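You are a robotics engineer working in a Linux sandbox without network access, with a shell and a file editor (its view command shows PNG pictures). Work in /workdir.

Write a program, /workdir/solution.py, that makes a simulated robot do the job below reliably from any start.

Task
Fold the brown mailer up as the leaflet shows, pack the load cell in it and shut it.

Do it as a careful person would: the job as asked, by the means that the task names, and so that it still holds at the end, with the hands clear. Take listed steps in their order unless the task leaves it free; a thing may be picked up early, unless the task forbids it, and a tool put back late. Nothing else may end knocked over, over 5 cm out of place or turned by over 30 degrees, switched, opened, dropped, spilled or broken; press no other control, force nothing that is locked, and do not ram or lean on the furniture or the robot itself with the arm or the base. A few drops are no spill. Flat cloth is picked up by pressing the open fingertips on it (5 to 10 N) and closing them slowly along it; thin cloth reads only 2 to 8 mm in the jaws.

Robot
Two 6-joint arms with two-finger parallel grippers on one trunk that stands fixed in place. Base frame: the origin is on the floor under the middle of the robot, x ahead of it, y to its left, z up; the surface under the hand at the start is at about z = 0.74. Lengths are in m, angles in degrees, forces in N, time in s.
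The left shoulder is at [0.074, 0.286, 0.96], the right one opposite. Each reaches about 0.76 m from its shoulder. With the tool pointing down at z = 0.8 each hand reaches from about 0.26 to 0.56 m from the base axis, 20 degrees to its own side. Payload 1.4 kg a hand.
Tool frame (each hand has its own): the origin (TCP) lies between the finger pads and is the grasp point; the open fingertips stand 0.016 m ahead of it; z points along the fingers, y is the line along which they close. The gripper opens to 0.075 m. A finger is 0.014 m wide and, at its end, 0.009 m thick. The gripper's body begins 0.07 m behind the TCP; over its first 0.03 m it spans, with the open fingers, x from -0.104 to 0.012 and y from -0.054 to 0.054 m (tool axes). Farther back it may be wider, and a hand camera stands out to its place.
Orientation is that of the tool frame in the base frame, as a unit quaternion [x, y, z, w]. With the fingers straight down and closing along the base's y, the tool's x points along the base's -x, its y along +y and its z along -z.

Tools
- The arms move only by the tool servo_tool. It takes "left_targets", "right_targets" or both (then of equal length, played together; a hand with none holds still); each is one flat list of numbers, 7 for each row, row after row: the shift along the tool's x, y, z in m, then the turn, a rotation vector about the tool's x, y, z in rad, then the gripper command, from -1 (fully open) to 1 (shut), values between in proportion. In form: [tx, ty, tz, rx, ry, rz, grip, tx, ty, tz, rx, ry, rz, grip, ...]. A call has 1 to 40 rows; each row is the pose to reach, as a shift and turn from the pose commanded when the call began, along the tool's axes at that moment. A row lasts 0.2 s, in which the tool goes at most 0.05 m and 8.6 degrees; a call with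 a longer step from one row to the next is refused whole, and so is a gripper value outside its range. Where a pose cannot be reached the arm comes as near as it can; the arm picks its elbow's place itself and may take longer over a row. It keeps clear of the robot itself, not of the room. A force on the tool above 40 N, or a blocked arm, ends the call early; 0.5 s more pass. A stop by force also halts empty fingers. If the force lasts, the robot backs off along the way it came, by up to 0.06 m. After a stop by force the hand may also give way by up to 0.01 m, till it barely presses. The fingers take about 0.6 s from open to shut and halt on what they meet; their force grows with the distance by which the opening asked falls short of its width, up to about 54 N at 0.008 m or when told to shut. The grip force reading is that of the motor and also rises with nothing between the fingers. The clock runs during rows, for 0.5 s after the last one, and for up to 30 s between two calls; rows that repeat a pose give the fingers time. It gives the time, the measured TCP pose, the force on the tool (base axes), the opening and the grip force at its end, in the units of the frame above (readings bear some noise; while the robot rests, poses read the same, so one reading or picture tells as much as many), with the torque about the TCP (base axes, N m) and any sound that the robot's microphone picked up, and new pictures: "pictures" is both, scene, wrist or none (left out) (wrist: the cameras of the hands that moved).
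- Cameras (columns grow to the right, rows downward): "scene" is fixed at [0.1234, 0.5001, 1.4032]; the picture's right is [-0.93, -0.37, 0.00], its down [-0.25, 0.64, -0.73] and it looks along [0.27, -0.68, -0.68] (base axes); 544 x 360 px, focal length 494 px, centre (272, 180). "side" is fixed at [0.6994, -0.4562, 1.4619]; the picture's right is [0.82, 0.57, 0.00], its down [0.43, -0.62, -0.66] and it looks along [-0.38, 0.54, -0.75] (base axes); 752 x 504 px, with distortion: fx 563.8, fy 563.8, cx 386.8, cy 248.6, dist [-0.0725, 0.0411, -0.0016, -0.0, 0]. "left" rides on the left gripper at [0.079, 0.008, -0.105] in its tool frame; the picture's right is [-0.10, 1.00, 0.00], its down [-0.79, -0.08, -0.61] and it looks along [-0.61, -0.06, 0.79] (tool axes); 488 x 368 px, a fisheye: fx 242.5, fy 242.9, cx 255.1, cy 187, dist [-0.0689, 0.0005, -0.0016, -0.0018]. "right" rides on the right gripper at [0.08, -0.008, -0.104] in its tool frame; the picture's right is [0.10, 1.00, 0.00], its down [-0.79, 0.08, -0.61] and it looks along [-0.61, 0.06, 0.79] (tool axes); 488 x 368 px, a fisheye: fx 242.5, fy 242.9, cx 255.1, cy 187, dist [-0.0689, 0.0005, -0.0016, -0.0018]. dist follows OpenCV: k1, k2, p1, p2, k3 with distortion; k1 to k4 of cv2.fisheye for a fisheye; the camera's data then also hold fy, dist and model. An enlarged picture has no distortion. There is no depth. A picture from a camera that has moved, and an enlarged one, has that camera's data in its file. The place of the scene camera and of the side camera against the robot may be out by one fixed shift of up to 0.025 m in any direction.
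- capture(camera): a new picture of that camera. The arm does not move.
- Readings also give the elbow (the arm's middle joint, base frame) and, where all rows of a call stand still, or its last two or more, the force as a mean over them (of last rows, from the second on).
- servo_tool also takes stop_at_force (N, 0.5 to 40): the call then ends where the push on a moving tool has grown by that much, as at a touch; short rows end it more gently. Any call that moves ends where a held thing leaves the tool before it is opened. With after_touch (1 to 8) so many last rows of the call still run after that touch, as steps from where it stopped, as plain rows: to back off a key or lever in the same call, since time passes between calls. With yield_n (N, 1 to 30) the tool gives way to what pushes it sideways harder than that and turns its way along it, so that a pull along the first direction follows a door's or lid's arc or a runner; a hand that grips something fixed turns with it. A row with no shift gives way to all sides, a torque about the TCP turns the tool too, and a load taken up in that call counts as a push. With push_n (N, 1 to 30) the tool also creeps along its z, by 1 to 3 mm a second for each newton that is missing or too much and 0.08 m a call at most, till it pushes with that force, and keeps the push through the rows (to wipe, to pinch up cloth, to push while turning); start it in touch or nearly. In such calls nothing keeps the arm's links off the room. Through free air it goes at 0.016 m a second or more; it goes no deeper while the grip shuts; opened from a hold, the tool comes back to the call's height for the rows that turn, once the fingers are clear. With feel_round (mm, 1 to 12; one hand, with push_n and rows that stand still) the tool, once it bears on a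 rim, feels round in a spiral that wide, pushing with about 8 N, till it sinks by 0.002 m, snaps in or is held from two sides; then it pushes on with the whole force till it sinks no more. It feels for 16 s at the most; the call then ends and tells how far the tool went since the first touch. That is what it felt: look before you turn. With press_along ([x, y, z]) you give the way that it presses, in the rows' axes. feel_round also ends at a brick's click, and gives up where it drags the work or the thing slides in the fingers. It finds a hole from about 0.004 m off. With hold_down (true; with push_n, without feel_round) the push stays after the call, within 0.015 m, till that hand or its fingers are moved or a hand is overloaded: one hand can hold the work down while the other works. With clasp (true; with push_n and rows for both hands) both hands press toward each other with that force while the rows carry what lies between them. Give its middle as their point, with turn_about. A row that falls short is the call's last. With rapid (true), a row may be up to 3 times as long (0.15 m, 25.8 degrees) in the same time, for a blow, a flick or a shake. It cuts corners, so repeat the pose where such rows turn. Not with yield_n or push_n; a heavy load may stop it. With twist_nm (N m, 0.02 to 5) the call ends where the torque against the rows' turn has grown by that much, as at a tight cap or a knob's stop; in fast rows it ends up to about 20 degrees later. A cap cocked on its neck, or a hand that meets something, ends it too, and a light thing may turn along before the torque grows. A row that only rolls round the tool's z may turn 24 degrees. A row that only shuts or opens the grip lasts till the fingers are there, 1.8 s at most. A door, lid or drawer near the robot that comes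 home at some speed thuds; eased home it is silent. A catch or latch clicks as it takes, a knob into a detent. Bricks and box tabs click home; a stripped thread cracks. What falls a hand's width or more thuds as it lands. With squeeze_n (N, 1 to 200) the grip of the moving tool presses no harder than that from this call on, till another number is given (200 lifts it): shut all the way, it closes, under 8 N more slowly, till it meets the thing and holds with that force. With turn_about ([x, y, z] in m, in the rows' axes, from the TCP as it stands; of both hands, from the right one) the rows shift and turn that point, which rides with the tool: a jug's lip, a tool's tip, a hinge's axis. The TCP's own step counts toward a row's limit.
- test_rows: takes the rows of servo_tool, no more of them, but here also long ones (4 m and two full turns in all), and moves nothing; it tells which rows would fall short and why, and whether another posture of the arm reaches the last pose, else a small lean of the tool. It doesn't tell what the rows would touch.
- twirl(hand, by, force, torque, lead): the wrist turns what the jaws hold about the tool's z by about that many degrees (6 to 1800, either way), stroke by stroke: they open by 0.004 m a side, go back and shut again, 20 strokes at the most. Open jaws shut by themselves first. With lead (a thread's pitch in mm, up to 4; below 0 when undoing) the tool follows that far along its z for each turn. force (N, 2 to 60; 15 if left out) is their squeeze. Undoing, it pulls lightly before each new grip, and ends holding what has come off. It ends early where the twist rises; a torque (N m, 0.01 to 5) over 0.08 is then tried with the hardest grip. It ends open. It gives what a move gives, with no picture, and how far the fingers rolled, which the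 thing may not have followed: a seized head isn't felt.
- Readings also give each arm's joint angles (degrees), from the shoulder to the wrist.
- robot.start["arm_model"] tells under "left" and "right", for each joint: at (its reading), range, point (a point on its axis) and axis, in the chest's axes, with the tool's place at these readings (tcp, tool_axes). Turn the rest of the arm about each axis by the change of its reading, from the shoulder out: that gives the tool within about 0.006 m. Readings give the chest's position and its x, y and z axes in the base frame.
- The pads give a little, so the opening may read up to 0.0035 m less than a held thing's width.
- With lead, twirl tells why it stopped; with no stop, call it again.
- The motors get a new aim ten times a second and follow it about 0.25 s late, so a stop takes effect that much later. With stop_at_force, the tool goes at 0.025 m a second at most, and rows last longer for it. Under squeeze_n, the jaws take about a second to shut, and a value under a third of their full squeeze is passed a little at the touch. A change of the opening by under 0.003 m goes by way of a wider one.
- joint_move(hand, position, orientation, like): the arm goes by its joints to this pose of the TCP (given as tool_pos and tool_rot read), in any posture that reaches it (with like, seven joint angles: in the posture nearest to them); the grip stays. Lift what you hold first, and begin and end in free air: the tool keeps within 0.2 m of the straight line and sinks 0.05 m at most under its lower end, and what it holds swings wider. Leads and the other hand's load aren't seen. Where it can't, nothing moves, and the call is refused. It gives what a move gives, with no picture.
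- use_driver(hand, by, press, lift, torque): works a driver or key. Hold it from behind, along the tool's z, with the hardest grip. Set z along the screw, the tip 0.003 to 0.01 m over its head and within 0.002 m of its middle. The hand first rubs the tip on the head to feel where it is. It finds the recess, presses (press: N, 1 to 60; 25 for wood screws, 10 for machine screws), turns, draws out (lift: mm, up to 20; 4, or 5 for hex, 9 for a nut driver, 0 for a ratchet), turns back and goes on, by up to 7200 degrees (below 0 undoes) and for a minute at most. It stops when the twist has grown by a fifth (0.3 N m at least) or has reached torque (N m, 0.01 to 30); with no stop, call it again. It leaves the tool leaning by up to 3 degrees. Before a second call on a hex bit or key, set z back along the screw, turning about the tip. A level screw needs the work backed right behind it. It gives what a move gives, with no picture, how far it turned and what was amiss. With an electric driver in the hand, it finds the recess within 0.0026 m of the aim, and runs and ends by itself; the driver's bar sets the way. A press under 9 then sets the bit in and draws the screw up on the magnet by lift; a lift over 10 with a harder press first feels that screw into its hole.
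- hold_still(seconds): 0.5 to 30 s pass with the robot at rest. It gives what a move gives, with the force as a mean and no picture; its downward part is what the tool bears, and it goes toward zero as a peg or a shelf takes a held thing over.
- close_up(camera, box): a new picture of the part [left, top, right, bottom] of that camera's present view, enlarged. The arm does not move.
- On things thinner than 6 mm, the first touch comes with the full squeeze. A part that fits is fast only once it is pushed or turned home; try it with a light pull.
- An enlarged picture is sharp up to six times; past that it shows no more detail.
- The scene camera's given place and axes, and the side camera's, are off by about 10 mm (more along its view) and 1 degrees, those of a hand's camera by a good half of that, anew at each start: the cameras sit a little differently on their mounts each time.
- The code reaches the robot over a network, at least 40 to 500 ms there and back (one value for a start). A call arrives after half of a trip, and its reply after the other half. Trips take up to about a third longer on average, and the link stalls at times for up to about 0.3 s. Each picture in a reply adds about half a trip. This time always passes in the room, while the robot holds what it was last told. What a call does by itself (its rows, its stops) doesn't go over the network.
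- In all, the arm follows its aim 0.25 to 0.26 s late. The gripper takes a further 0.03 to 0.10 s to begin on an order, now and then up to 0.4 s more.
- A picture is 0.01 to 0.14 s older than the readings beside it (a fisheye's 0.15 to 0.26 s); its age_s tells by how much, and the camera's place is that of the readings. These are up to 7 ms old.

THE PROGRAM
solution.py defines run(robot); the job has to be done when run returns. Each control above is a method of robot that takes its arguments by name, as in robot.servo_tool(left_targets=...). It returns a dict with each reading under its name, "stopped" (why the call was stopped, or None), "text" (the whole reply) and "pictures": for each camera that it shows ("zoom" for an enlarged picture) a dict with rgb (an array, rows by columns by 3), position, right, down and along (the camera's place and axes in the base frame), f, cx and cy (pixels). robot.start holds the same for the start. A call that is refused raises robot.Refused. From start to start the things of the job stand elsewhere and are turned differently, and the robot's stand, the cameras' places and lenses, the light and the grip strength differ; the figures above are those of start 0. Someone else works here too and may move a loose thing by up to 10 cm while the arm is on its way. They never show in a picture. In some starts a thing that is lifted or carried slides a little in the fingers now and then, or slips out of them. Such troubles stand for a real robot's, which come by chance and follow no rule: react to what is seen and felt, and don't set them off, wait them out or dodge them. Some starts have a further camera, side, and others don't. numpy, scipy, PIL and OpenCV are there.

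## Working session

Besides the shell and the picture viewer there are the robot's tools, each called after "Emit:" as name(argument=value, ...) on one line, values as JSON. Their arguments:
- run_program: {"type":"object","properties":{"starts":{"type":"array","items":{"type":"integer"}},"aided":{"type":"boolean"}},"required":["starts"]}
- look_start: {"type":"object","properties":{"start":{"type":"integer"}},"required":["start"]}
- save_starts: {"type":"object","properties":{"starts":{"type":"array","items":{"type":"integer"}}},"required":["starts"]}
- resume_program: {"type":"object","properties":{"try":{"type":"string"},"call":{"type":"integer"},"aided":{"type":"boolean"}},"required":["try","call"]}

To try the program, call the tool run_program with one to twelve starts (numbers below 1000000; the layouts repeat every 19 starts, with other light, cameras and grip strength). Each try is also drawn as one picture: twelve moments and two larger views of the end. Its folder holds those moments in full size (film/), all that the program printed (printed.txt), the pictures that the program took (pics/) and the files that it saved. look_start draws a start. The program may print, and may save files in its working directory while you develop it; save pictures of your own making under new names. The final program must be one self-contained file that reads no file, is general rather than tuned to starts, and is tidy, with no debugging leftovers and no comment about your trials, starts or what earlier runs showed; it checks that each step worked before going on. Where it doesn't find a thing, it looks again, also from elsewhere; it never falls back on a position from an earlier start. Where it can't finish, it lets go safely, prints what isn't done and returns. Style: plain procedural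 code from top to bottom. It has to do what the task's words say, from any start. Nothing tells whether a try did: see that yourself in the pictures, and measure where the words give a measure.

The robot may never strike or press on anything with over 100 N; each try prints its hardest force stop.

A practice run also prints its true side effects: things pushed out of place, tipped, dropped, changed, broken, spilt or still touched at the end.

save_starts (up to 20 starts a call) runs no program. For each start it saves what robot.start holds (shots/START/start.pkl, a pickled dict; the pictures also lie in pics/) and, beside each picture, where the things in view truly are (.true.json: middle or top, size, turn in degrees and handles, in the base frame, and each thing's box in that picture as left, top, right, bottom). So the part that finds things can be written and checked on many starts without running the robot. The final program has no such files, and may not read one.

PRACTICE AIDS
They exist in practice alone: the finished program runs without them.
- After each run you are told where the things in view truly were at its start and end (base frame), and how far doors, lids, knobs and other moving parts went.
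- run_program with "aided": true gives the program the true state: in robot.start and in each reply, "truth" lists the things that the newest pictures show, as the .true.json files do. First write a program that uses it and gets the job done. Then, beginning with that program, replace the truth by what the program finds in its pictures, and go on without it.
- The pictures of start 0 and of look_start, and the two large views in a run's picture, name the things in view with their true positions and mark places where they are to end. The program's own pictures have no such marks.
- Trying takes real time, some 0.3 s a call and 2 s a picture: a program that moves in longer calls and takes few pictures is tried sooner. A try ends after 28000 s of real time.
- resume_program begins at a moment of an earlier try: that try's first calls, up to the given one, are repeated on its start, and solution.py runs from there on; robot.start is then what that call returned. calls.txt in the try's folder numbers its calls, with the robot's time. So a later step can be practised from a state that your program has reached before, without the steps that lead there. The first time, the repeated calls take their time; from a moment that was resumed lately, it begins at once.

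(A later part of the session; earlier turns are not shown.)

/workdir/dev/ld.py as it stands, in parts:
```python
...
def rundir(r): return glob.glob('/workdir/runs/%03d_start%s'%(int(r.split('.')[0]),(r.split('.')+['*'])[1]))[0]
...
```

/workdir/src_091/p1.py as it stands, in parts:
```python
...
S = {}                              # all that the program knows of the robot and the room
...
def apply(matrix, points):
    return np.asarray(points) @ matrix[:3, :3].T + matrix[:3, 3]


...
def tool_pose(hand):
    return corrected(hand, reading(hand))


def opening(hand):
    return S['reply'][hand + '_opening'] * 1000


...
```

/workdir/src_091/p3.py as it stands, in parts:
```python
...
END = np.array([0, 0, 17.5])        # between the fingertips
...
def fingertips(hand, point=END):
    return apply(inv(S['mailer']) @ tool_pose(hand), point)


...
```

View /tmp/s.jpg

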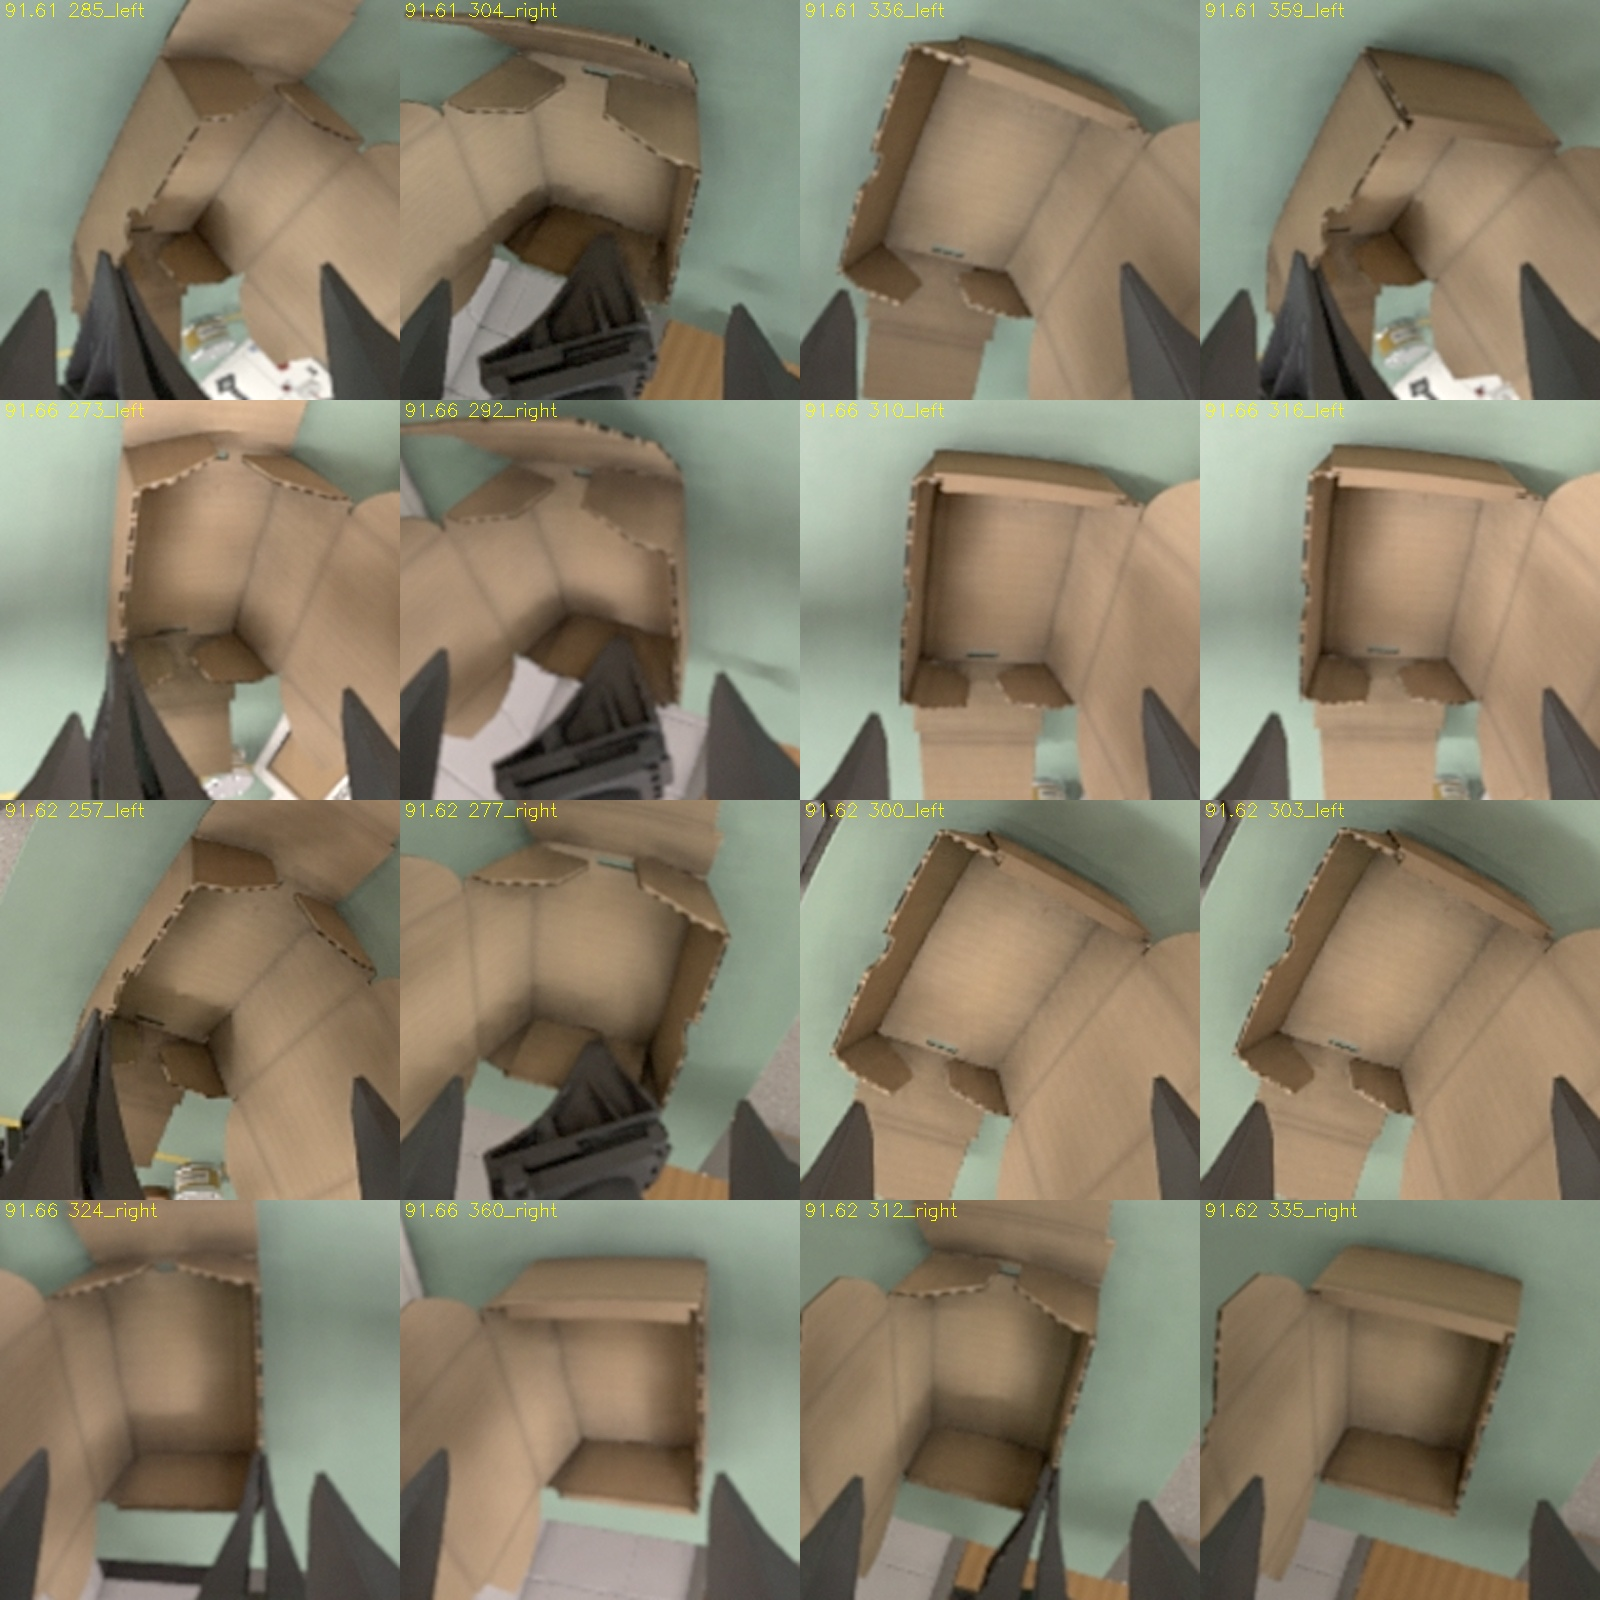

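```bash
cd /workdir && grep -n "PANELS\|OUTLINE\|CARD" src/p1.py | head -20; sed -n '/^CARD/,/^def /p' src/p1.py | head -70; cat dev/ld.py; cat tr.sh; cat mk.py; ls dev
```

```text
21:CARD = 2.8
243:    for index, (_, _, _, outline) in enumerate(PANELS.values()):
253:PANELS = lay_out_panels()
258:                     for _, _, _, outline in PANELS.values()])
263:    frames = {'base': pose([0, 0, CARD / 2])}
264:    for name, (parent, point, axis, _) in PANELS.items():
CARD = 2.8
CELL_RADIUS, CELL_HEIGHT, CELL_WEIGHT = 26, 36, 4

S = {}                              # all that the program knows of the robot and the room


class Trouble(Exception):
    """A step did not go as meant."""


# ---------------------------------------------------------------- geometry

def cos(a):
import sys,glob,pickle,copy
for f in 'p1 p2 p3 p4'.split(): exec(compile(open(f'/workdir/src/{f}.py').read(),f,'exec'))
np.set_printoptions(suppress=True,linewidth=200,precision=0)
def rundir(r): return glob.glob('/workdir/runs/%03d_start%s'%(int(r.split('.')[0]),(r.split('.')+['*'])[1]))[0]
def fake(dx=0,dy=0):
    S.clear();S.update(angles=dict.fromkeys(PANELS,0),unsure={},holds={},offsets={h:np.zeros(6) for h in HANDS},area=dict(near=160+dx,far=620+dx,left=222+dy,tape=-250+dy));S['mailer']=on_table(415,max(S['area']['tape']+260,40),-89)
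def card_points(angles,skip=()):
    P=[];F=panel_frames(angles)
    for i,(n,(_,_,_,o)) in enumerate(PANELS.items()):
        if n in skip: continue
        g=np.mgrid[-200:200:6,-100:230:6].reshape(2,-1).T
        ins=STENCILS[i][(g[:,1]+150)*2,(g[:,0]+200)*2]>0
        pts=np.r_[np.c_[g[ins],np.zeros(ins.sum())],FINE_RIM[0][FINE_RIM[2]==i]]
        P.append(apply(F[n],pts))
    return np.vstack(P)
def clear(k,P,first=2):
    T=inv(S['mailer'])@key_pose(k);m,h=hand_boxes(k['gap'])
    return box_distance(apply(inv(T),P),m[first:],h[first:])-1.4
def load_view(run,n):
    d=rundir(run);LOG=pickle.load(open(d+'/log.pkl','rb'));LK=pickle.load(open(d+'/looks.pkl','rb'))
    l=[x for x in LK if x[0]<=n][-1];S.clear();S.update({'maybe':(),'unheard':{},**copy.deepcopy(l[3])})
    r=[e for e in LOG if e[0]==n][0][2];S['reply']=[e[2] for e in LOG if e[0]<=n and 'left_tool_pos' in e[2]][-1];pic=dict(r['pictures'][l[1]]);pic['rgb']=cv2.imdecode(np.frombuffer(pic['rgb'],np.uint8),1)
    return make_view(l[1],pic),pic['rgb'],l
def draw(view, rgb, frame, angles):
    im = (255 * (rgb[..., ::-1] / 255.) ** .75).astype(np.uint8).copy()
    F = placed_panels(inv(camera_pose(view)) @ frame, angles); P = place_points(F, FINE_RIM[0], FINE_RIM[2])
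    for u in project(view['lens'], P[first_hit(F, P, [0]) > .97]) * 16: cv2.circle(im, tuple(np.int32(u).tolist()), 10, (0, 0, 255), -1, cv2.LINE_AA, 4)
    return im
def log_view(LOG,n,hand=None):
    e=[e for e in LOG if e[0]==n][0];hand=hand or list(e[2]['pictures'])[0]
    S['reply']=[x[2] for x in LOG if x[0]<=n and 'left_tool_pos' in x[2]][-1];pic=dict(e[2]['pictures'][hand]);pic['rgb']=cv2.imdecode(np.frombuffer(pic['rgb'],np.uint8),1)
    return make_view(hand,pic),pic['rgb']
def bgr(rgb): return (255*(rgb[...,::-1]/255.)**.75).astype(np.uint8)
def g3(a): return np.dstack([np.uint8(np.clip(a,0,1)*255)]*3)
#!/bin/bash
# tr.sh RUNDIR names... : trace lines with only these angles
d=$(ls -d runs/$1* | tail -1); shift
python3 - "$d" "$@" <<'P'
import sys,re
for l in open(sys.argv[1]+'/out.txt'):
    p=l.rstrip().split('|')
    if len(p)==3:
        a=dict(x.split('=') for x in p[1].split());print(re.sub(' +',' ',p[0]),*[f'{n}={a.get(n,"-")}' for n in sys.argv[2:]],re.sub(' +',' ',p[2]))
    else: print(l.rstrip()[:170].replace('the commanded pose is now the measured one',''))
P
# mk.py [clean] [until=N] [from=RUN:STEP] [extra=file]
import sys,pickle,base64,glob
s=''.join(open(f'/workdir/src/p{i}.py').read() for i in (1,2,3,4));a=dict((x.split('=')+[1])[:2] for x in sys.argv[1:])
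if 'clean' not in a:
    s+=open('/workdir/src/harness.py').read()
    if 'until' in a: s=s.replace('UNTIL = None','UNTIL = '+a['until'])
    if 'trace' in a: s=s.replace('TRACE = []','TRACE = %r'%[int(x) if x.isdigit() else x for x in a['trace'].split(',')])
    if 'budget' in a: s=s.replace('BUDGET = 190','BUDGET = '+a['budget'])
    if 'once' in a: s=s.replace('TRIES = 3','TRIES = 1')
    if 'cam' in a: s=s.replace("CAM = 'scene'",'CAM = %r'%a['cam'])
    if 'from' in a:
        M=[]
        for f in a['from'].split(','):
            r,k=f.split(':');d=glob.glob('/workdir/runs/%03d_start%s'%(int(r.split('.')[0]),(r.split('.')+['*'])[1]))[0];m=pickle.load(open(d+'/marks.pkl','rb'))[int(k)];M.append(m);print('resume',d.split('/')[-1],'call',m[1])
        s=s.replace('STATE = None','STATE = %r'%base64.b64encode(pickle.dumps(M)).decode())
    if 'extra' in a: s+=open(a['extra']).read()
compile(s,'solution.py','exec');open('/workdir/solution.py','w').write(s)
a1.py
a10.py
a11.py
a12.py
a13.py
a14.py
a15.py
a16.py
a17.py
a18.py
a2.py
a3.py
a4.py
a5.py
a6.py
a7.py
a8.py
a9.py
base.py
cal.py
cal10.pkl
cells.py
dry.py
dry2.py
dry3.py
drylid.py
e1.py
e10.py
e11.py
e12.py
e13.py
e14.py
e15.py
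e16.py
e17.py
e18.py
e19.py
e2.py
e20.py
e3.py
e4.py
e5.py
e6.py
e7.py
e8.py
e9.py
errs.py
fit.py
flaptab.py
forces.py
fw.py
geo.py
key.py
kin.py
kin0.py
ld.py
lib.py
mk.py
mov.py
over.py
pinch.py
plans.py
ring.py
s1.py
s2.py
s3.py
s4.py
s5.py
s6.py
s7.py
seat.py
sheet.py
sub.py
t1.py
t10.py
t2.py
t3.py
t4.py
t5.py
t6.py
t7.py
t8.py
t9.py
tr.py
vis.py
x_both.py
x_lever.py
x_lid.py
x_side.py
zoom.py
```

```bash
cd /workdir && sed -n 205,275p src/p1.py; cat src/harness.py; ls -d runs/08[4-9]* runs/090* | tr '\n' ' '
```

```text
def mirror(outline):
    return [(-x, y) for x, y in outline[::-1]]


def lay_out_panels():
    """Each panel of the flat blank: its parent, a point and the axis of its crease, and its outline."""
    middle = {
        'base': (None, 0, 1, [(73.2, -44), (73.2, 44)]),
        'front': ('base', -44, -1, [(0.1, -81.5), (5.4, -83), (9.4, -86.9), (10.9, -92.4), (70.2, -92.4),
                                    (70.2, -44)]),
        'back': ('base', 44, 1, [(70.2, 44), (70.2, 93.2)]),
        'lid': ('back', 93.2, 1, [(62.3, 93.2), (62.3, 177.6)]),
        'flap': ('lid', 177.6, 1, [(57.2, 177.6), (57.2, 199), (55.6, 207), (51, 213.8), (44.3, 218.4),
                                   (36.2, 220)])}
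    paired = {
        'outer': ('base', 73.2, [(73.2, -44), (79, -45.4), (122.3, -45.4), (122.3, 45.4), (79, 45.4),
                                 (73.2, 44)]),
        'top': ('outer', 122.3, [(122.3, -41.2), (129.2, -41.2), (129.2, 41.2), (122.3, 41.2)]),
        'inner': ('top', 129.2, [(129.2, -41.2), (175.7, -38.4), (175.7, -10), (178.7, -8), (178.7, 8),
                                 (175.7, 10), (175.7, 38.4), (129.2, 41.2)]),
        'frontear': ('front', 70.2, [(70.2, -90.2), (84.5, -89.5), (109.6, -75), (109.6, -50.5), (106, -47),
                                     (70.2, -47)]),
        'backear': ('back', 70.2, [(70.2, 47), (106, 47), (109.6, 50.5), (109.6, 75.5), (84.5, 90),
                                   (70.2, 90.8)]),
        'wing': ('lid', 62.3, [(62.3, 95.8), (69, 97), (76, 101), (83, 107), (89.5, 113.5), (96, 122),
                               (101.8, 131.5), (101.8, 157), (62.3, 170.5)])}
    panels = {name: (parent, np.array([0, y, 0]), np.array([way, 0, 0]), np.array(half + mirror(half)))
              for name, (parent, y, way, half) in middle.items()}
    for (name, (parent, x, outline)), hand in product(paired.items(), HANDS):
        s, tag = SIDE[hand], TAG[hand]
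        panels[name + tag] = (parent if parent in middle else parent + tag, np.array([s * x, 0, 0]),
                              np.array([0, -s, 0]), np.array(outline if s > 0 else mirror(outline)))
    return panels


def rim_points(spacing):
    """Points all along the panels' outlines: place, the step along the outline there, and the panel."""
    places, steps, owners = [], [], []
    for index, (_, _, _, outline) in enumerate(PANELS.values()):
        outline = np.c_[outline, np.zeros(len(outline))]
        for a, b in zip(outline, np.roll(outline, -1, 0)):
            count = max(1, int(norm(b - a) / spacing))
            places += [a + (b - a) * (i + 0.5) / count for i in range(count)]
            steps += [(b - a) / count] * count
            owners += [index] * count
    return np.array(places), np.array(steps), np.array(owners)


PANELS = lay_out_panels()
FINE_RIM, COARSE_RIM = rim_points(4), rim_points(10)
STENCIL_ORIGIN = np.array([200, 150])
STENCILS = np.array([cv2.fillPoly(np.zeros((800, 800), np.uint8),
                                  [np.int32((outline + STENCIL_ORIGIN) * 16)], 1, shift=3)
                     for _, _, _, outline in PANELS.values()])


def panel_frames(angles):
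    """For each panel, the pose that takes it from the flat blank to its place at these crease angles."""
    frames = {'base': pose([0, 0, CARD / 2])}
    for name, (parent, point, axis, _) in PANELS.items():
        if parent:
            turn = spin(axis * angles.get(name, 0))
            frames[name] = frames[parent] @ pose(point - turn @ point, turn)
    return frames


def placed_panels(frame, angles):
    return frame @ np.array(list(panel_frames(angles).values()))


def place_points(frames, points, owners):


# ================================================================ development harness
import pickle, base64, copy, traceback, time, os
np.set_printoptions(suppress=True, linewidth=200, precision=1)
STATE = None
UNTIL = None
BUDGET = 190
TRACE = []
CAM = 'scene'
TXT = open('out.txt', 'a')
LOG, MARKS, LOOKS, TRUTH, N = [], {}, [], {}, [-1]
def say(*a): TXT.write(' '.join(map(str, a)) + '\n'); TXT.flush()
def print_(*a): say('>>', N[0], *a)
def tang():
    out = {}
    for n, t in TRUTH.items():
        if 'now' in t and n.startswith('brown'):
            w = n.split()[2:]; s = {'left': 'L', 'right': 'R'}.get(w[0], ''); k = ' '.join(w[1:] if s else w)
            out[{'front wall': 'front', 'back wall': 'back', 'lid': 'lid', 'tuck flap': 'flap', 'outer wall': 'outer', 'wall top': 'top', 'inner wall': 'inner', 'front ear': 'frontear', 'back ear': 'backear', 'lid wing': 'wing'}[k] + s] = t['now']
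    return out
def tpose():
    t = TRUTH.get('brown mailer')
    return None if t is None else np.array([t['centre'][0] * 1000, t['centre'][1] * 1000, t['yaw']])
def small(r):
    r = {k: v for k, v in r.items() if k not in ('arm_model', 'text')}
    r['pictures'] = {c: {**p, 'rgb': cv2.imencode('.png', p['rgb'])[1].tobytes()} for c, p in (r.get('pictures') or {}).items()}
    return r
def state(): return copy.deepcopy({k: (v if k != 'reply' else {a: b for a, b in v.items() if a not in ('pictures', 'arm_model')}) for k, v in S.items() if k != 'robot'})
class Spy:
    def __init__(s, robot): s.r = robot; s.Refused = robot.Refused; s.start = robot.start
    def __getattr__(s, name):
        def call(**k):
            stack = [f.name for f in traceback.extract_stack()[:-1] if f.name not in ('play', 'move', 'run', 'attempt', 'travel', 'move_both', '<module>', '<lambda>', 'look_', 'wrapped') and f.filename == __file__ ][-3:]
            try: r = getattr(s.r, name)(**k)
            except s.Refused as e: say('   refused', name, stack, e); raise
            N[0] += 1
            if MARKS and N[0] - MARKS[max(MARKS)][1] > BUDGET: raise RuntimeError('budget')
            if r.get('truth'): TRUTH.clear()
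            for t in r.get('truth') or []: TRUTH[t['name']] = t
            LOG.append((N[0], stack, small(r), dict(S['aim']), {k: S.get(k) for k in ('mailer', 'offsets')}))
            for a, b in r.items():
                if not a.startswith(('left_', 'right_', 'chest', 'text', 'clock', 'truth', 'pictures', 'stopped in', 'stops so')) and b and 'joints allow' not in a or 'leant' in a:
                    say('  !', N[0], stack[-1:], a[:60], str(b)[:110])
            return r
        return call
def draw(view, rgb, frame, angles):
    im = (255 * (rgb[..., ::-1] / 255.) ** .75).astype(np.uint8).copy()
    F = placed_panels(inv(camera_pose(view)) @ frame, angles); P = place_points(F, FINE_RIM[0], FINE_RIM[2])
    for u in project(view['lens'], P[first_hit(F, P, [0]) > .97]) * 16: cv2.circle(im, tuple(np.int32(u).tolist()), 10, (0, 0, 255), -1, cv2.LINE_AA, 4)
    return im
_look, _fine, _cell, _cal = look, fine_fit, look_for_cell, solve_calibration
SHARE = []
_mv = make_view
def make_view(hand, picture): return {**_mv(hand, picture), 'rgb': picture['rgb']}
def fine_fit(*a, **k):
    out = _fine(*a, **k); SHARE.append(out[2]); return out
def look(hand, slack=10):
    before = state(); SHARE.clear(); n0 = N[0]
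    try: view = _look(hand, slack)
    finally: LOOKS.append((n0 + 1, hand, slack, before, copy.deepcopy(TRUTH)))
    T, t = tang(), tpose(); A = S['angles']
    d = '' if t is None else planar(S['mailer']) - t
    if t is not None: d[2] = wrap(d[2])
    names = [n for n in A if n in before['unsure'] or abs(A[n] - T.get(n, A[n])) > 14 or n in ('front', 'back') and A[n]]
    say(f'  {N[0]} look {hand[0]}', np.round(planar(S['mailer'])).astype(int), d, ' '.join(f"{n}={A[n]:.0f}/{T.get(n, -99):.0f}" for n in names), 'q', *['%.2f' % s for s in SHARE])
    cv2.imwrite(f'look{N[0]:03d}.jpg', draw(view, view['rgb'], S['mailer'], A))
    return view
def look_for_cell(*a, **k):
    _cell(*a, **k)
_near, _disc = cell_seen_near, find_disc
DISC = [0]
def find_disc(*a):
    out = _disc(*a); DISC[0] = out; return out
def cell_seen_near(view, place, *a, **k):
    ok = _near(view, place, *a, **k); t = TRUTH.get('load cell')
    say(f'  {N[0]} disc', ok, DISC[0][0] - place, '%.2f' % DISC[0][1], '' if t is None else DISC[0][0] - np.array(t['centre'][:2]) * 1000); return ok
def solve_calibration(s):
    out = _cal(s); say('  cal', len(s), 'worst %.1f' % out[3], *out[1].values(), 'q', min(SHARE)); return out
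_play = play
def play(paths, *a, **k):
    st = [f for f in traceback.extract_stack() if f.filename == __file__]
    out = _play(paths, *a, **k)
    names = [f.name for f in st]
    hit = [f for f in st if f.name in TRACE or f.lineno in TRACE]
    if hit and names.count('play') == 1 and 'travel' not in names and 'look' not in names:
        TRUTH.clear(); r = S['robot'].capture(camera=CAM); t = TRUTH.get('brown mailer', {})
        cv2.imwrite(f'tr{N[0]:03d}.jpg', r['pictures'][CAM]['rgb'][..., ::-1])
        say(f'    {N[0]} {hit[-1].name}:{hit[-1].lineno}', *[f'{h[0]}{np.round(fingertips(h)).astype(int)} g{opening(h):.1f}' for h in paths], '|', *[f'{n}={v:.0f}' for n, v in tang().items() if abs(v) > 2], '|', np.int32(np.array(t.get('centre', [0])) * 1000), t.get('yaw'), t.get('tilt'))
    return out
TRIES = 3
def attempt(name, step, _a=attempt):
    if TRIES > 1: return _a(name, step)
    try: step(); return True
    except Trouble as e: say('>>', N[0], e)
def run(robot):
    global print
    print = print_
    os.makedirs('.', exist_ok=True)
    spy = Spy(robot); first = 0
    if STATE and robot.start['clock'] > 0:
        st, N[0], first, T = min(pickle.loads(base64.b64decode(STATE)), key=lambda m: abs(m[0]['reply']['clock'] - robot.start['clock'])); S.update({'clicked': False, 'maybe': (), 'adrift': set(), **st}); S['robot'] = spy; TRUTH.update(T)
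    else:
        for t in robot.start.get('truth') or []: TRUTH[t['name']] = t
        begin(spy); LOG.append((-1, [], small(robot.start), dict(S['aim']))); N[0] = 0
    try:
        for index, (name, step) in list(enumerate(STEPS))[first:]:
            MARKS[index] = (state(), N[0], index, copy.deepcopy(TRUTH))
            if index == UNTIL: break
            say('==', index, name, 'call', N[0], 't', S['reply']['clock'], {k: int(v) for k, v in S['area'].items()} if index == 2 else '')
            if not attempt(name, step): say('FAILED', index); break
        else: stand_back(); say('DONE t', S['reply']['clock'])
    except Exception:
        say('CRASH', '\n'.join(l for l in traceback.format_exc().split('\n')[-7:]))
    finally:
        pickle.dump(LOG, open('log.pkl', 'wb')); pickle.dump(MARKS, open('marks.pkl', 'wb')); pickle.dump(LOOKS, open('looks.pkl', 'wb'))
runs/084_start13 runs/084_start14 runs/084_start15 runs/084_start17 runs/084_start18 runs/084_start2 runs/084_start4 runs/084_start6 runs/084_start8 runs/084_start9 runs/085_start16 runs/086_start11 runs/086_start13 runs/086_start15 runs/086_start16 runs/086_start17 runs/086_start18 runs/086_start2 runs/086_start4 runs/086_start8 runs/086_start9 runs/087_start0 runs/087_start1 runs/087_start10 runs/087_start12 runs/087_start13 runs/087_start14 runs/087_start17 runs/087_start3 runs/087_start5 runs/087_start6 runs/087_start7 runs/087_start9 runs/088_start14 runs/088_start17 runs/088_start20 runs/088_start21 runs/088_start22 runs/088_start23 runs/088_start24 runs/088_start26 runs/088_start27 runs/088_start28 runs/088_start29 runs/088_start31 runs/089_start30 runs/089_start32 runs/089_start33 runs/089_start34 runs/089_start35 runs/089_start36 runs/089_start37 runs/089_start38 runs/089_start39 runs/089_start41 runs/089_start44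 runs/089_start47 runs/090_start49 runs/090_start51 runs/090_start53 
```

```bash
cd /workdir && cat > /tmp/a.py <<'EOF'
import glob,pickle,re,numpy as np
def tang(TR):
    out = {}
    for n, t in TR.items():
        if 'now' in t and n.startswith('brown'):
            w = n.split()[2:]; s = {'left': 'L', 'right': 'R'}.get(w[0], ''); k = ' '.join(w[1:] if s else w)
            out[{'front wall': 'front', 'back wall': 'back', 'lid': 'lid', 'tuck flap': 'flap', 'outer wall': 'outer', 'wall top': 'top', 'inner wall': 'inner', 'front ear': 'frontear', 'back ear': 'backear', 'lid wing': 'wing'}[k] + s] = t['now']
    return out
import sys
for d in sorted(glob.glob('runs/08[789]_*')):
    try: LOG=pickle.load(open(d+'/log.pkl','rb'));M=pickle.load(open(d+'/marks.pkl','rb'))
    except Exception as e: continue
    if 9 not in M: continue
    a=M[9][1];b=M[10][1] if 10 in M else 9999
    out=[]
    for e in LOG:
        if a<e[0]<=b:
            if 'click' in str(e[2].get('heard')): out.append('CLICK@'+e[1][-1][:8])
            if e[2].get('truth') and e[2]['pictures']:
                T=tang({t['name']:t for t in e[2]['truth']}); h=list(e[2]['pictures'])[0]
                if 'seat_with_lid_drawn' in e[1]:
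                    s='L' if h=='right' else 'R'
                    out.append('[%s: b%.0f f%.0f o%.0f t%.0f i%.0f be%.0f g%.1f]'%(s,*[T.get(k,-1) for k in ('back','front','outer'+s,'top'+s,'inner'+s,'backear'+s)],[x[2] for x in LOG if x[0]<=e[0] and 'left_tool_pos' in x[2]][-1][('left' if s=='L' else 'right')+'_opening']*1000))
                else: out.append('b%.0f'%T.get('back',-1))
    print(d[5:],*out[:12])
EOF
python3 /tmp/a.py
```

```text
087_start0 b65 b65 b66 CLICK@seat_tab b-1
087_start1 b69 b69 b68 CLICK@seat_tab b-1
087_start10 b67 b67 b67 CLICK@seat_tab b-1
087_start12 b66 b66 b67 CLICK@seat_tab b-1
087_start13 b65 b65 b66 CLICK@seat_tab b-1
087_start3 b64 b65 b65 CLICK@seat_tab b-1
087_start5 b67 b67 b68 CLICK@seat_tab b-1
087_start6 b67 b67 b67 b68 b68 CLICK@seat_tab b-1
087_start7 b68 b68 b68 CLICK@seat_tab b-1
087_start9 b64 b64 b65 CLICK@seat_tab b-1
088_start17 b63 b63 b65 CLICK@seat_tab b-1
088_start20 b68 b68 b68 b-1
088_start21 b68 b68 b68 CLICK@seat_tab b-1
088_start22 b67 b67 b68 CLICK@seat_tab b-1
088_start23 b69 b69 b69 CLICK@seat_tab b-1
088_start24 b67 b67 b67 CLICK@seat_tab b-1
088_start26 b67 b67 b67 CLICK@seat_tab b-1
088_start27 b65 b65 b66 CLICK@seat_tab b-1
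088_start28 b66 b66 b67 CLICK@seat_tab b-1
088_start29 b67 b67 b67 CLICK@seat_tab b-1
088_start31 b66 b66 b66 CLICK@seat_tab b-1
089_start30 b69 b69 b69 b69 b69 b69 b69 b69 b68 b68 b68 CLICK@seat_tab
089_start32 b65 b65 b65 b65 b65 b66 b66 b66 b66 b66 b66 b66
089_start33 b66 b66 b66 b66 b66 b66 b66 b66 b66 b66 b66 CLICK@seat_tab
089_start34 b65 b65 b65 b65 b65 b65 b65 b65 b65 b65 b66 CLICK@seat_tab
089_start35 b66 b66 b66 b66 b66 b66 b66 b66 b66 b66 b66 b66
089_start36 b64 b65 b65 b65 b65 b65 b65 b65 b65 b65 b65 CLICK@seat_tab
089_start37 b67 b67 b67 b67 b67 b67 b67 b67 b67 b67 b67 CLICK@seat_tab
089_start38 b68 b69 b69 b69 b69 b69 b69 b69 b68 b68 b68 b68
089_start39 b70 b70 b70 b70 b70 b70 b70 b70 b69 b69 b69 CLICK@seat_tab
089_start41 b68 b68 b68 b68 b68 b68 b68 b68 b68 b68 b68 CLICK@seat_tab
089_start44 b69 b69 b69 b69 b69 b69 b69 b70 b70 b70 b70 b69
089_start47 b68 b68 b68 b69 b69 b69 b69 b68 b68 b68 b68 CLICK@seat_tab
```

```bash
cd /workdir && for d in runs/088_start2[0-9] runs/089_start3[0-9] runs/089_start4*; do echo "# $d"; sed -n '/^== 9/,/pack the/p' $d/out.txt | grep -E "look|click|>>" | grep -v '^==' | sed -E 's/\[[^]]*\]//g; s/ q .*//; s/heard //' | awk '{s=""; for(i=1;i<=NF;i++){ if($i ~ /^(back|front)=/) s=s" "$i}; if($2=="look") printf "%s%s%s | ", $1,$3,s; else printf "%s CLICK | ", $2}'; echo; done | cut -c1-330; sed -n '/^== 9/,/pack the/p' runs/089_start33/out.txt | cut -c1-230 | head -70
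```

```text
# runs/088_start20
210r front=85/89 back=69/68 | 220l front=87/89 back=69/68 | 238r front=56/56 back=70/68 | 262l front=55/-99 back=80/-99 | 265l front=55/56 back=79/77 | 272r front=86/88 back=78/76 | 284l front=55/51 back=75/76 | 290 CLICK | 305l front=46/49 back=80/78 | 317r front=84/78 back=76/77 | 339l front=58/51 back=74/76 | 345 CLICK | 358l
# runs/088_start21
229r front=88/88 back=69/68 | 239l front=94/89 back=70/68 | 257r front=70/72 back=71/68 | 268 CLICK | 277l front=59/-99 back=87/-99 | 280l front=58/56 back=88/86 | 288r front=89/87 back=87/86 | 301 CLICK | 307r front=86/87 back=86/86 | 
# runs/088_start22
243r front=88/89 back=69/67 | 253l front=89/89 back=69/67 | 271r front=57/56 back=69/68 | 281 CLICK | 290l front=57/-99 back=87/-99 | 293l front=57/56 back=87/86 | 301r front=89/88 back=88/86 | 317l front=85/88 back=87/86 | 323 CLICK | 332r front=80/-99 back=87/-99 | 
# runs/088_start23
223r front=88/88 back=69/69 | 233l front=85/89 back=70/69 | 251r front=72/73 back=72/69 | 262 CLICK | 271l front=58/-99 back=87/-99 | 274l front=57/56 back=87/86 | 282r front=87/87 back=86/86 | 301l front=86/87 back=87/86 | 310 CLICK | 319r front=89/-99 back=87/-99 | 
# runs/088_start24
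209r front=88/88 back=65/67 | 219l front=87/88 back=67/67 | 237r front=68/69 back=69/67 | 247 CLICK | 256l front=62/56 back=85/-99 | 259l front=60/56 back=84/86 | 267r front=86/85 back=87/86 | 286l front=80/78 back=87/86 | 294 CLICK | 303r front=79/-99 back=87/-99 | 
# runs/088_start26
234r front=88/88 back=68/67 | 244l front=90/89 back=68/67 | 265r front=70/70 back=70/67 | 274 CLICK | 283l front=58/56 back=85/-99 | 286l front=57/56 back=86/85 | 294r front=88/86 back=84/84 | 315l front=86/78 back=84/85 | 328 CLICK | 337r front=79/78 back=82/-99 | 
# runs/088_start27
210r front=88/89 back=65/65 | 220l front=89/89 back=67/65 | 238r front=57/56 back=66/66 | 248 CLICK | 257l front=57/-99 back=86/-99 | 260l front=57/56 back=86/85 | 268r front=86/88 back=87/85 | 287l front=78/78 back=86/85 | 305r front=77/-99 back=88/-99 | 
# runs/088_start28
227r front=89/89 back=66/66 | 237l front=91/92 back=68/66 | 255r front=77/76 back=65/67 | 263 CLICK | 272l front=60/-99 back=85/-99 | 275l front=59/58 back=86/85 | 283r front=89/88 back=86/85 | 290 CLICK | 305l front=88/87 back=87/85 | 315r front=90/88 back=88/85 | 322 CLICK | 333l front=88/87 back=86/85 | 344r front=87/89 back=
# runs/088_start29
245r front=88/88 back=68/67 | 255l front=86/89 back=69/67 | 273r front=56/56 back=69/67 | 282 CLICK | 291l front=57/56 back=87/-99 | 294l front=56/56 back=89/87 | 302r front=86/88 back=88/87 | 321l front=78/78 back=86/87 | 331 CLICK | 340r front=79/-99 back=88/-99 | 
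# runs/089_start30
221r front=89/89 back=71/69 | 231l front=90/89 back=70/69 | 257r front=64/63 back=71/68 | 265 CLICK | 274l front=62/-99 back=89/-99 | 277l front=62/62 back=89/87 | 285r front=87/88 back=88/87 | 304r front=86/88 back=87/87 | 306r front=84/88 back=87/87 | 316 CLICK | 327l front=85/83 back=91/92 | 335r front=84/88 back=92/92 | 345 
# runs/089_start32
220r front=88/88 back=63/65 | 230l front=88/89 back=66/65 | 255l front=86/88 back=66/66 | 257l front=88/88 back=67/66 | 267r front=89/89 back=66/66 | 269r front=89/89 back=67/66 | 279l front=88/89 back=68/66 | 298r front=74/90 back=69/66 | 304 CLICK | 315r front=59/60 back=80/79 | 322l front=85/89 back=79/77 | 337r front=62/62 b
# runs/089_start33
313r front=89/89 back=65/66 | 323l front=90/89 back=66/66 | 349r front=77/75 back=65/66 | 358 CLICK | 369l front=68/59 back=85/-99 | 374l front=63/59 back=85/-99 | 382r front=87/87 back=88/84 | 406l front=85/88 back=86/84 | 414 CLICK | 423r front=88/-99 back=86/-99 | 426r front=88/87 back=86/87 | 
# runs/089_start34
256r front=89/89 back=66/65 | 266l front=90/89 back=67/65 | 292r front=72/71 back=69/66 | 302 CLICK | 311l front=58/56 back=85/-99 | 314l front=57/56 back=86/85 | 322r front=87/87 back=86/85 | 337 CLICK | 343r front=89/88 back=86/85 | 349r front=88/88 back=86/85 | 
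# runs/089_start35
208r front=88/89 back=65/66 | 218l front=90/89 back=63/66 | 245r front=62/62 back=64/66 | 254 CLICK | 266l front=61/-99 back=86/-99 | 269l front=61/61 back=86/86 | 277r front=90/89 back=86/86 | 301l front=88/89 back=86/86 | 309 CLICK | 318r front=89/-99 back=88/-99 | 321r front=89/89 back=87/87 | 
# runs/089_start36
211r front=88/88 back=65/64 | 221l front=90/89 back=66/65 | 247r front=61/61 back=65/65 | 256 CLICK | 265l front=61/60 back=86/-99 | 268l front=61/60 back=85/84 | 276r front=87/86 back=84/84 | 297l front=88/87 back=84/84 | 298 CLICK | 312r front=87/-99 back=84/-99 | 315r front=87/87 back=83/84 | 
# runs/089_start37
266r front=90/89 back=65/67 | 276l front=85/89 back=65/67 | 302r front=61/59 back=67/67 | 310 CLICK | 319l front=60/-99 back=85/-99 | 322l front=59/58 back=86/85 | 330r front=86/87 back=85/85 | 354l front=85/84 back=86/85 | 364 CLICK | 373r front=82/-99 back=88/-99 | 376r front=82/81 back=88/88 | 
# runs/089_start38
233r front=98/88 back=67/68 | 243l front=92/88 back=69/69 | 265l front=89/89 back=70/68 | 267l front=90/89 back=70/68 | 286 CLICK | 294r front=54/52 back=69/69 | 302l front=90/88 back=70/69 | 319r front=55/53 back=74/76 | 325 CLICK | 336r front=51/52 back=79/78 | 345l front=90/89 back=76/75 | 362r front=53/52 back=74/74 | 368 CL
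# runs/089_start39
264r front=87/89 back=72/70 | 275l front=88/88 back=71/70 | 301r front=60/58 back=70/69 | 311 CLICK | 320l front=58/-99 back=87/-99 | 323l front=58/57 back=87/87 | 331r front=87/88 back=88/86 | 352l front=86/88 back=87/86 | 360 CLICK | 369r front=87/-99 back=88/-99 | 372r front=86/88 back=88/87 | 
# runs/089_start41
246r front=89/88 back=68/68 | 256l front=89/89 back=69/68 | 282r front=57/56 back=69/68 | 293 CLICK | 302l front=58/-99 back=86/-99 | 305l front=57/56 back=88/86 | 313r front=88/88 back=86/85 | 330 CLICK | 336r front=86/88 back=86/85 | 342r front=87/88 back=86/85 | 
# runs/089_start44
265r front=94/89 back=70/69 | 279l front=90/90 back=72/69 | 307r front=76/76 back=71/70 | 316 CLICK | 329l front=64/63 back=93/-99 | 332l front=62/63 back=90/86 | 340r front=88/87 back=90/86 | 351 CLICK | 359r front=88/87 back=92/86 | 365r front=87/87 back=91/86 | 
# runs/089_start47
242r front=89/89 back=69/68 | 252l front=91/89 back=70/68 | 278r front=73/72 back=70/68 | 290 CLICK | 299l front=58/-99 back=86/-99 | 302l front=57/56 back=87/86 | 310r front=85/88 back=86/86 | 327 CLICK | 333r front=88/88 back=86/86 | 339r front=88/88 back=86/86 | 
== 9 roll the side walls over call 311 t 890.2 
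  313 look r [417 216 -89] [-5.5  6.   1.4] front=89/89 back=65/66 q 0.88
  323 look l [418 215 -88] [-4.7  4.3  0.9] front=90/89 back=66/66 q 0.86
    326 tuck_side:1613 l[-204   -4   16] g0.1 | frontearR=83 front=89 outerR=42 topR=7 backearR=84 back=66 frontearL=75 | [423 211 741] -89.0 0
    328 tuck_side:1613 r[ 37 -44  49] g2.3 | frontearR=81 front=87 outerR=41 topR=7 backearR=84 back=66 frontearL=75 | [424 213 758] -88.0 12
    330 tuck_side:1613 l[-160   -5   13] g0.1 | frontearR=81 front=87 outerR=41 topR=7 backearR=84 frontearL=75 back=66 backearL=85 | [424 213 758] -88.0 12
    332 tuck_side:1613 r[ 32 -46  38] g2.3 l[-160  -11   18] g0.1 | innerL=6 frontearR=83 front=89 topL=8 outerR=40 outerL=15 topR=7 backearR=84 frontearL=75 back=66 backearL=85 | [424 210 742] -89.0 0
    334 tuck_side:1613 l[-94  -8  80] g0.1 | innerL=6 frontearR=82 topL=8 front=88 outerL=75 outerR=40 frontearL=87 backearL=85 topR=7 backearR=84 back=66 | [425 210 742] -89.0 0
    336 tuck_side:1613 l[-61   4  25] g50.1 | outerL=89 topL=97 innerL=25 frontearL=89 backearL=89 frontearR=82 front=88 outerR=40 topR=7 backearR=84 back=66 | [426 210 742] -89.0 0
    338 tuck_side:1616 l[-57  -3  13] g38.3 | innerL=48 frontearL=89 outerL=88 topL=96 frontearR=82 front=88 backearL=88 outerR=40 topR=7 backearR=84 back=66 | [426 210 742] -89.0 0
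  ! 339 ['tuck_side'] stopped stopped in row 5 (left hand): the held thing left the tool; the commanded pose is now the measured one
    343 tuck_side:1617 l[-70   0  14] g13.3 | outerL=90 innerL=108 frontearL=89 topL=70 frontearR=82 backearL=89 front=89 outerR=40 topR=7 backearR=84 back=66 | [426 210 741] -89.0 0
  349 look r [419 214 -88] [-4.7  3.8  0.8] front=77/75 back=65/66 outerL=90/90 topL=80/70 innerL=100/107 q 0.83
  ! 358 ['seat_tab'] heard click
  369 look l [420 214 -88] [-3.6  5.1  1.2] front=68/59 back=85/-99 outerL=88/-99 topL=78/79 innerL=101/100 q 0.75 0.77
  374 look l [420 214 -88] [-3.9  4.6  1.4] front=63/59 back=85/-99 q 0.75 0.84
  382 look r [434 212 -89] [-4.2  5.9  0.3] front=87/87 back=88/84 q 0.88
    385 tuck_side:1613 r[153 -12  45] g0.0 | frontearL=89 front=87 topL=79 innerL=100 topR=7 outerL=89 backearL=89 outerR=39 frontearR=80 back=84 backearR=83 | [438 206 741] -89.0 0
    387 tuck_side:1613 r[94 -8 79] g0.0 | frontearL=89 topR=8 front=87 topL=79 innerL=100 outerL=89 outerR=76 frontearR=87 backearR=87 backearL=89 back=84 | [438 206 741] -89.0 0
    389 tuck_side:1613 r[65  4 20] g50.0 | outerR=88 topR=95 innerR=36 frontearR=89 backearR=89 frontearL=89 front=87 topL=79 innerL=100 outerL=89 backearL=89 back=84 | [438 206 741] -89.0 0
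    391 tuck_side:1616 r[59 -6 11] g38.1 | innerR=50 frontearR=89 outerR=88 topR=95 frontearL=89 backearR=89 front=87 topL=79 innerL=100 outerL=90 backearL=89 back=84 | [437 206 741] -89.0 0
  ! 392 ['tuck_side'] stopped stopped in row 4 (right hand): the held thing left the tool; the commanded pose is now the measured one
    396 tuck_side:1617 r[71  0 15] g12.7 | innerR=108 outerR=90 frontearR=89 topR=70 backearR=89 frontearL=89 front=87 topL=79 innerL=100 outerL=90 backearL=89 back=84 | [437 207 741] -89.0 0
  406 look l [434 212 -88] [-3.2  3.7  1.1] front=85/88 back=86/84 outerR=89/90 topR=81/71 innerR=100/105 q 0.87
  ! 414 ['seat_tab'] heard click
  423 look r [434 215 -89] [-4.2  4.5  1.2] front=88/-99 back=86/-99 outerR=89/90 topR=79/80 innerR=100/99 q 0.94
  426 look r [433 214 -89] [-4.9  4.4  1.4] front=88/87 back=86/87 q 0.92
== 10 pack the load cell call 426 t 1098.1 
```

```bash
cd /workdir && sed -n '/^== 9/,$p' runs/088_start20/out.txt | cut -c1-220 | head -50; cat > /tmp/b.py <<'EOF'
exec(open('/workdir/dev/ld.py').read())
np.set_printoptions(precision=1)
for r in sys.argv[1:]:
    LOG=pickle.load(open(rundir(r)+'/log.pkl','rb'));print('##',r)
    on=False
    for i,e in enumerate(LOG[:-1]):
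        if 'left_tool_pos' not in e[2] or len(e)<5 or e[4]['mailer'] is None: continue
        if e[1][-1]=='seat_with_lid_drawn' and 'grip_lid' in str(LOG[i-1][1]):
            S.update(e[4]);S['reply']=LOG[i-1][2];p0=fingertips('right');l0=fingertips('left')
            S['reply']=e[2];p=fingertips('right')
            M=[x for x in LOG[:i] if len(x)>4 and 'tuck_side' in x[1]][-1][4]['mailer']
            print(e[0],'right from',p0,'to',p,'g%.1f'%opening('right'),'left',l0,fingertips('left'),'g%.1f'%opening('left'),'own',apply(inv(M)@tool_pose('left'),END), e[2]['stopped'] or '')
            break
EOF
python3 /tmp/b.py 88.20 88.21 88.22 88.23 88.24 88.26 88.27 88.28 88.29 89.30 89.33 89.34 89.35 89.36 89.37 89.39 89.41 89.44 89.47 | grep -v '^##'
```

```text
== 9 roll the left side wall over call 208 t 446.1 
  210 look r [437  75 -89] [3.3 3.9 1.3] front=85/89 back=69/68 q 0.97
  220 look l [438  74 -89] [3.1 1.9 1. ] front=87/89 back=69/68 q 0.91
  ! 230 ['seat_with_lid_drawn'] stopped stopped in row 1 (left hand): the held thing left the tool; the commanded pose is now the measured one
  ! 232 ['set_aim'] stopped stopped (left hand): the held thing left the tool; the commanded pose is now the measured one
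  ! 232 ['set_aim'] stopped (left hand) the held thing left the tool; the commanded pose is now the measured one
  238 look r [444  77 -88] [3.4 5.2 0.9] front=56/56 back=70/68 outerL=90/89 topL=85/71 innerL=100/104 q 0.95
  262 look l [436  74 -89] [3.3 2.3 0.8] front=55/-99 back=80/-99 outerL=93/90 topL=83/70 innerL=98/108 q 0.90
== 10 roll the right side wall over call 262 t 541.6 
  265 look l [436  74 -89] [3.1 2.4 0.8] front=55/56 back=79/77 q 0.91
  272 look r [437  73 -90] [2.6 4.9 0.9] front=86/88 back=78/76 topL=83/51 innerL=98/75 q 0.96
  284 look l [443  93 -94] [-1.7  3.2  1.4] front=55/51 back=75/76 outerR=86/74 topL=83/51 topR=85/4 innerL=98/64 innerR=100/3 q 0.82
>> 290 Trying to roll the right side wall over: the right inner wall did not come down.
  305 look l [439 143 -99] [3.9 3.  0.7] front=46/49 back=80/78 outerR=47/51 topR=6/1 innerL=98/64 innerR=2/1 q 0.71 0.73 0.70
  317 look r [454  71 -90] [5.  2.5 0.5] front=84/78 back=76/77 outerL=84/51 topL=83/53 innerL=98/64 q 0.71 0.66 0.76
  ! 321 ['tuck_side'] stopped stopped in row 18 (right hand): the held thing left the tool; the commanded pose is now the measured one
  ! 326 ['tuck_side'] stopped stopped in row 4 (right hand): the held thing left the tool; the commanded pose is now the measured one
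  339 look l [462  97 -95] [-3.3  4.3  1.2] front=58/51 back=74/76 outerR=89/70 topR=86/10 innerL=98/63 innerR=99/3 q 0.72 0.61 0.51 0.31
>> 345 Trying to roll the right side wall over: the right inner wall did not come down.
  358 look l [459 122 -99] [ 3.9  6.4 -0.1] front=50/49 back=80/-99 outerR=51/52 topL=83/52 topR=5/6 innerL=98/63 innerR=4/1 q 0.77 0.82
  370 look r [456  70 -89] [5.1 2.5 0.8] front=86/78 back=77/76 topL=83/53 innerL=98/63 q 0.71 0.63 0.77
  384 look l [444  70 -88] [7.  3.2 0.8] front=55/55 back=80/76 outerR=89/90 topL=83/53 topR=83/67 innerL=98/63 innerR=99/108 q 0.64 0.76
  404 look r [431  76 -82] [3.3 4.6 0.8] front=48/-99 back=82/-99 outerR=53/53 topL=83/53 topR=50/39 innerL=98/63 innerR=62/66 q 0.89
  407 look l [432  73 -82] [4.2 2.2 1.2] front=48/50 back=80/77 topL=83/53 innerL=98/63 q 0.85
  418 look r [452  74 -83] [6.4 9.1 1.1] front=90/77 back=75/75 topL=83/54 innerL=98/63 q 0.69 0.61 0.67
>> 434 Trying to roll the right side wall over: the mailer cannot be made out.
  446 look l [474  89 -87] [1.8 2.5 1. ] front=43/43 back=74/72 outerR=-5/-99 topL=83/52 topR=-5/-99 innerL=98/62 innerR=-5/75 q 0.73 0.69 0.68
>> 458 Trying to roll the right side wall over: the mailer cannot be made out.
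  470 look l [466  75 -95] [3.4 5.1 1. ] front=93/50 back=74/72 topL=83/53 innerL=98/62 innerR=-5/75 q 0.42 0.45 0.70 0.45 0.41
>> 474 Trying to roll the right side wall over: the left hand missed the front wall.
FAILED 10
243 right from [ 36.1  86.3 109.8] to [ 37.1  50.7 115. ] g2.0 left [-66.3  -6.3  14.7] [-66.5  -6.   14.8] g12.4 own [-69.6  -0.7  14.8] 
262 right from [44.7 75.6 85. ] to [45.6 40.5 89. ] g2.3 left [-67.5  -7.1  16.8] [-67.5  -7.1  16.7] g13.0 own [-68.1   0.9  16.7] 
276 right from [44.6 78.7 85.3] to [45.8 43.  91. ] g2.4 left [-67.6  -7.2  15.9] [-67.3  -7.3  15.9] g13.0 own [-69.1   0.1  15.9] 
256 right from [45.  76.3 86.6] to [46.  43.4 89.7] g2.3 left [-69.1  -6.   14.8] [-69.1  -6.   14.8] g12.7 own [-69.6  -1.2  14.8] 
242 right from [45.5 78.1 85.6] to [46.6 42.2 90.9] g2.3 left [-69.5 -10.9  14.9] [-69.6 -10.9  14.9] g12.7 own [-70.2   0.2  14.9] 
270 right from [44.8 77.5 85.1] to [46.  42.8 91. ] g2.1 left [-69.6  -9.3  14.9] [-69.5  -9.3  14.9] g12.8 own [-69.8  -0.2  14.9] 
243 right from [45.3 80.  83.8] to [46.2 43.  90.9] g2.4 left [-70.4  -4.3  16. ] [-70.1  -4.   15.9] g13.0 own [-69.3  -0.1  15.9] 
260 right from [45.9 81.5 81.4] to [48.  43.1 90.7] g2.4 left [-71.7  -8.5  15.7] [-71.7  -8.8  15.2] g12.1 own [-68.5  -0.8  15.2] 
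278 right from [45.5 78.2 85.8] to [45.9 41.4 91.4] g2.5 left [-66.5  -5.4  16.5] [-66.2  -5.   16.7] g13.2 own [-68.4   1.3  16.7] 
262 right from [45.7 76.8 84.6] to [46.3 42.5 89.8] g2.3 left [-69.8  -5.1  14.8] [-69.9  -5.3  14.6] g12.5 own [-70.3   0.4  14.6] 
354 right from [43.8 83.9 89. ] to [44.1 44.8 95.6] g2.3 left [-71.5  -1.2  14.4] [-71.2  -1.2  14.4] g13.3 own [-69.7  -0.3  14.4] 
297 right from [45.  79.9 84.2] to [45.7 42.7 90.8] g2.4 left [-69.6  -7.9  14.2] [-69.3  -7.7  14.5] g12.8 own [-70.9  -0.6  14.5] 
250 right from [45.4 82.2 83.4] to [45.  43.  90.7] g2.2 left [-69.5  -4.3  17.1] [-69.3  -4.7  16.9] g13.2 own [-69.2   0.   16.9] 
252 right from [43.6 83.1 84. ] to [45.2 42.8 92.3] g2.3 left [-68.3  -9.8  15.6] [-68.2 -10.   15.5] g12.8 own [-69.3  -0.8  15.5] 
307 right from [45.3 79.2 83.5] to [46.5 41.1 89.3] g2.6 left [-69.3  -6.2  14.5] [-69.1  -6.3  14.4] g13.2 own [-70.1  -1.4  14.4] 
306 right from [45.  77.3 87.4] to [45.4 44.1 91.8] g2.4 left [-68.2  -1.2  14.7] [-68.3  -0.9  14.7] g12.5 own [-69.6  -1.2  14.7] 
287 right from [44.4 77.5 84.3] to [45.8 42.5 89.4] g2.1 left [-66.9  -5.8  15.2] [-66.2  -6.   15.3] g12.8 own [-69.6  -0.5  15.3] 
312 right from [45.1 82.  81.8] to [45.9 41.8 89.9] g2.3 left [-71.1   0.1  15.6] [-71.3  -0.2  15.5] g12.7 own [-69.4  -0.1  15.5] 
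283 right from [45.5 76.1 83.5] to [45.5 41.9 88.2] g2.4 left [-71.3  -5.3  15.6] [-71.   -5.2  15.6] g12.9 own [-68.8  -0.7  15.6] 
```

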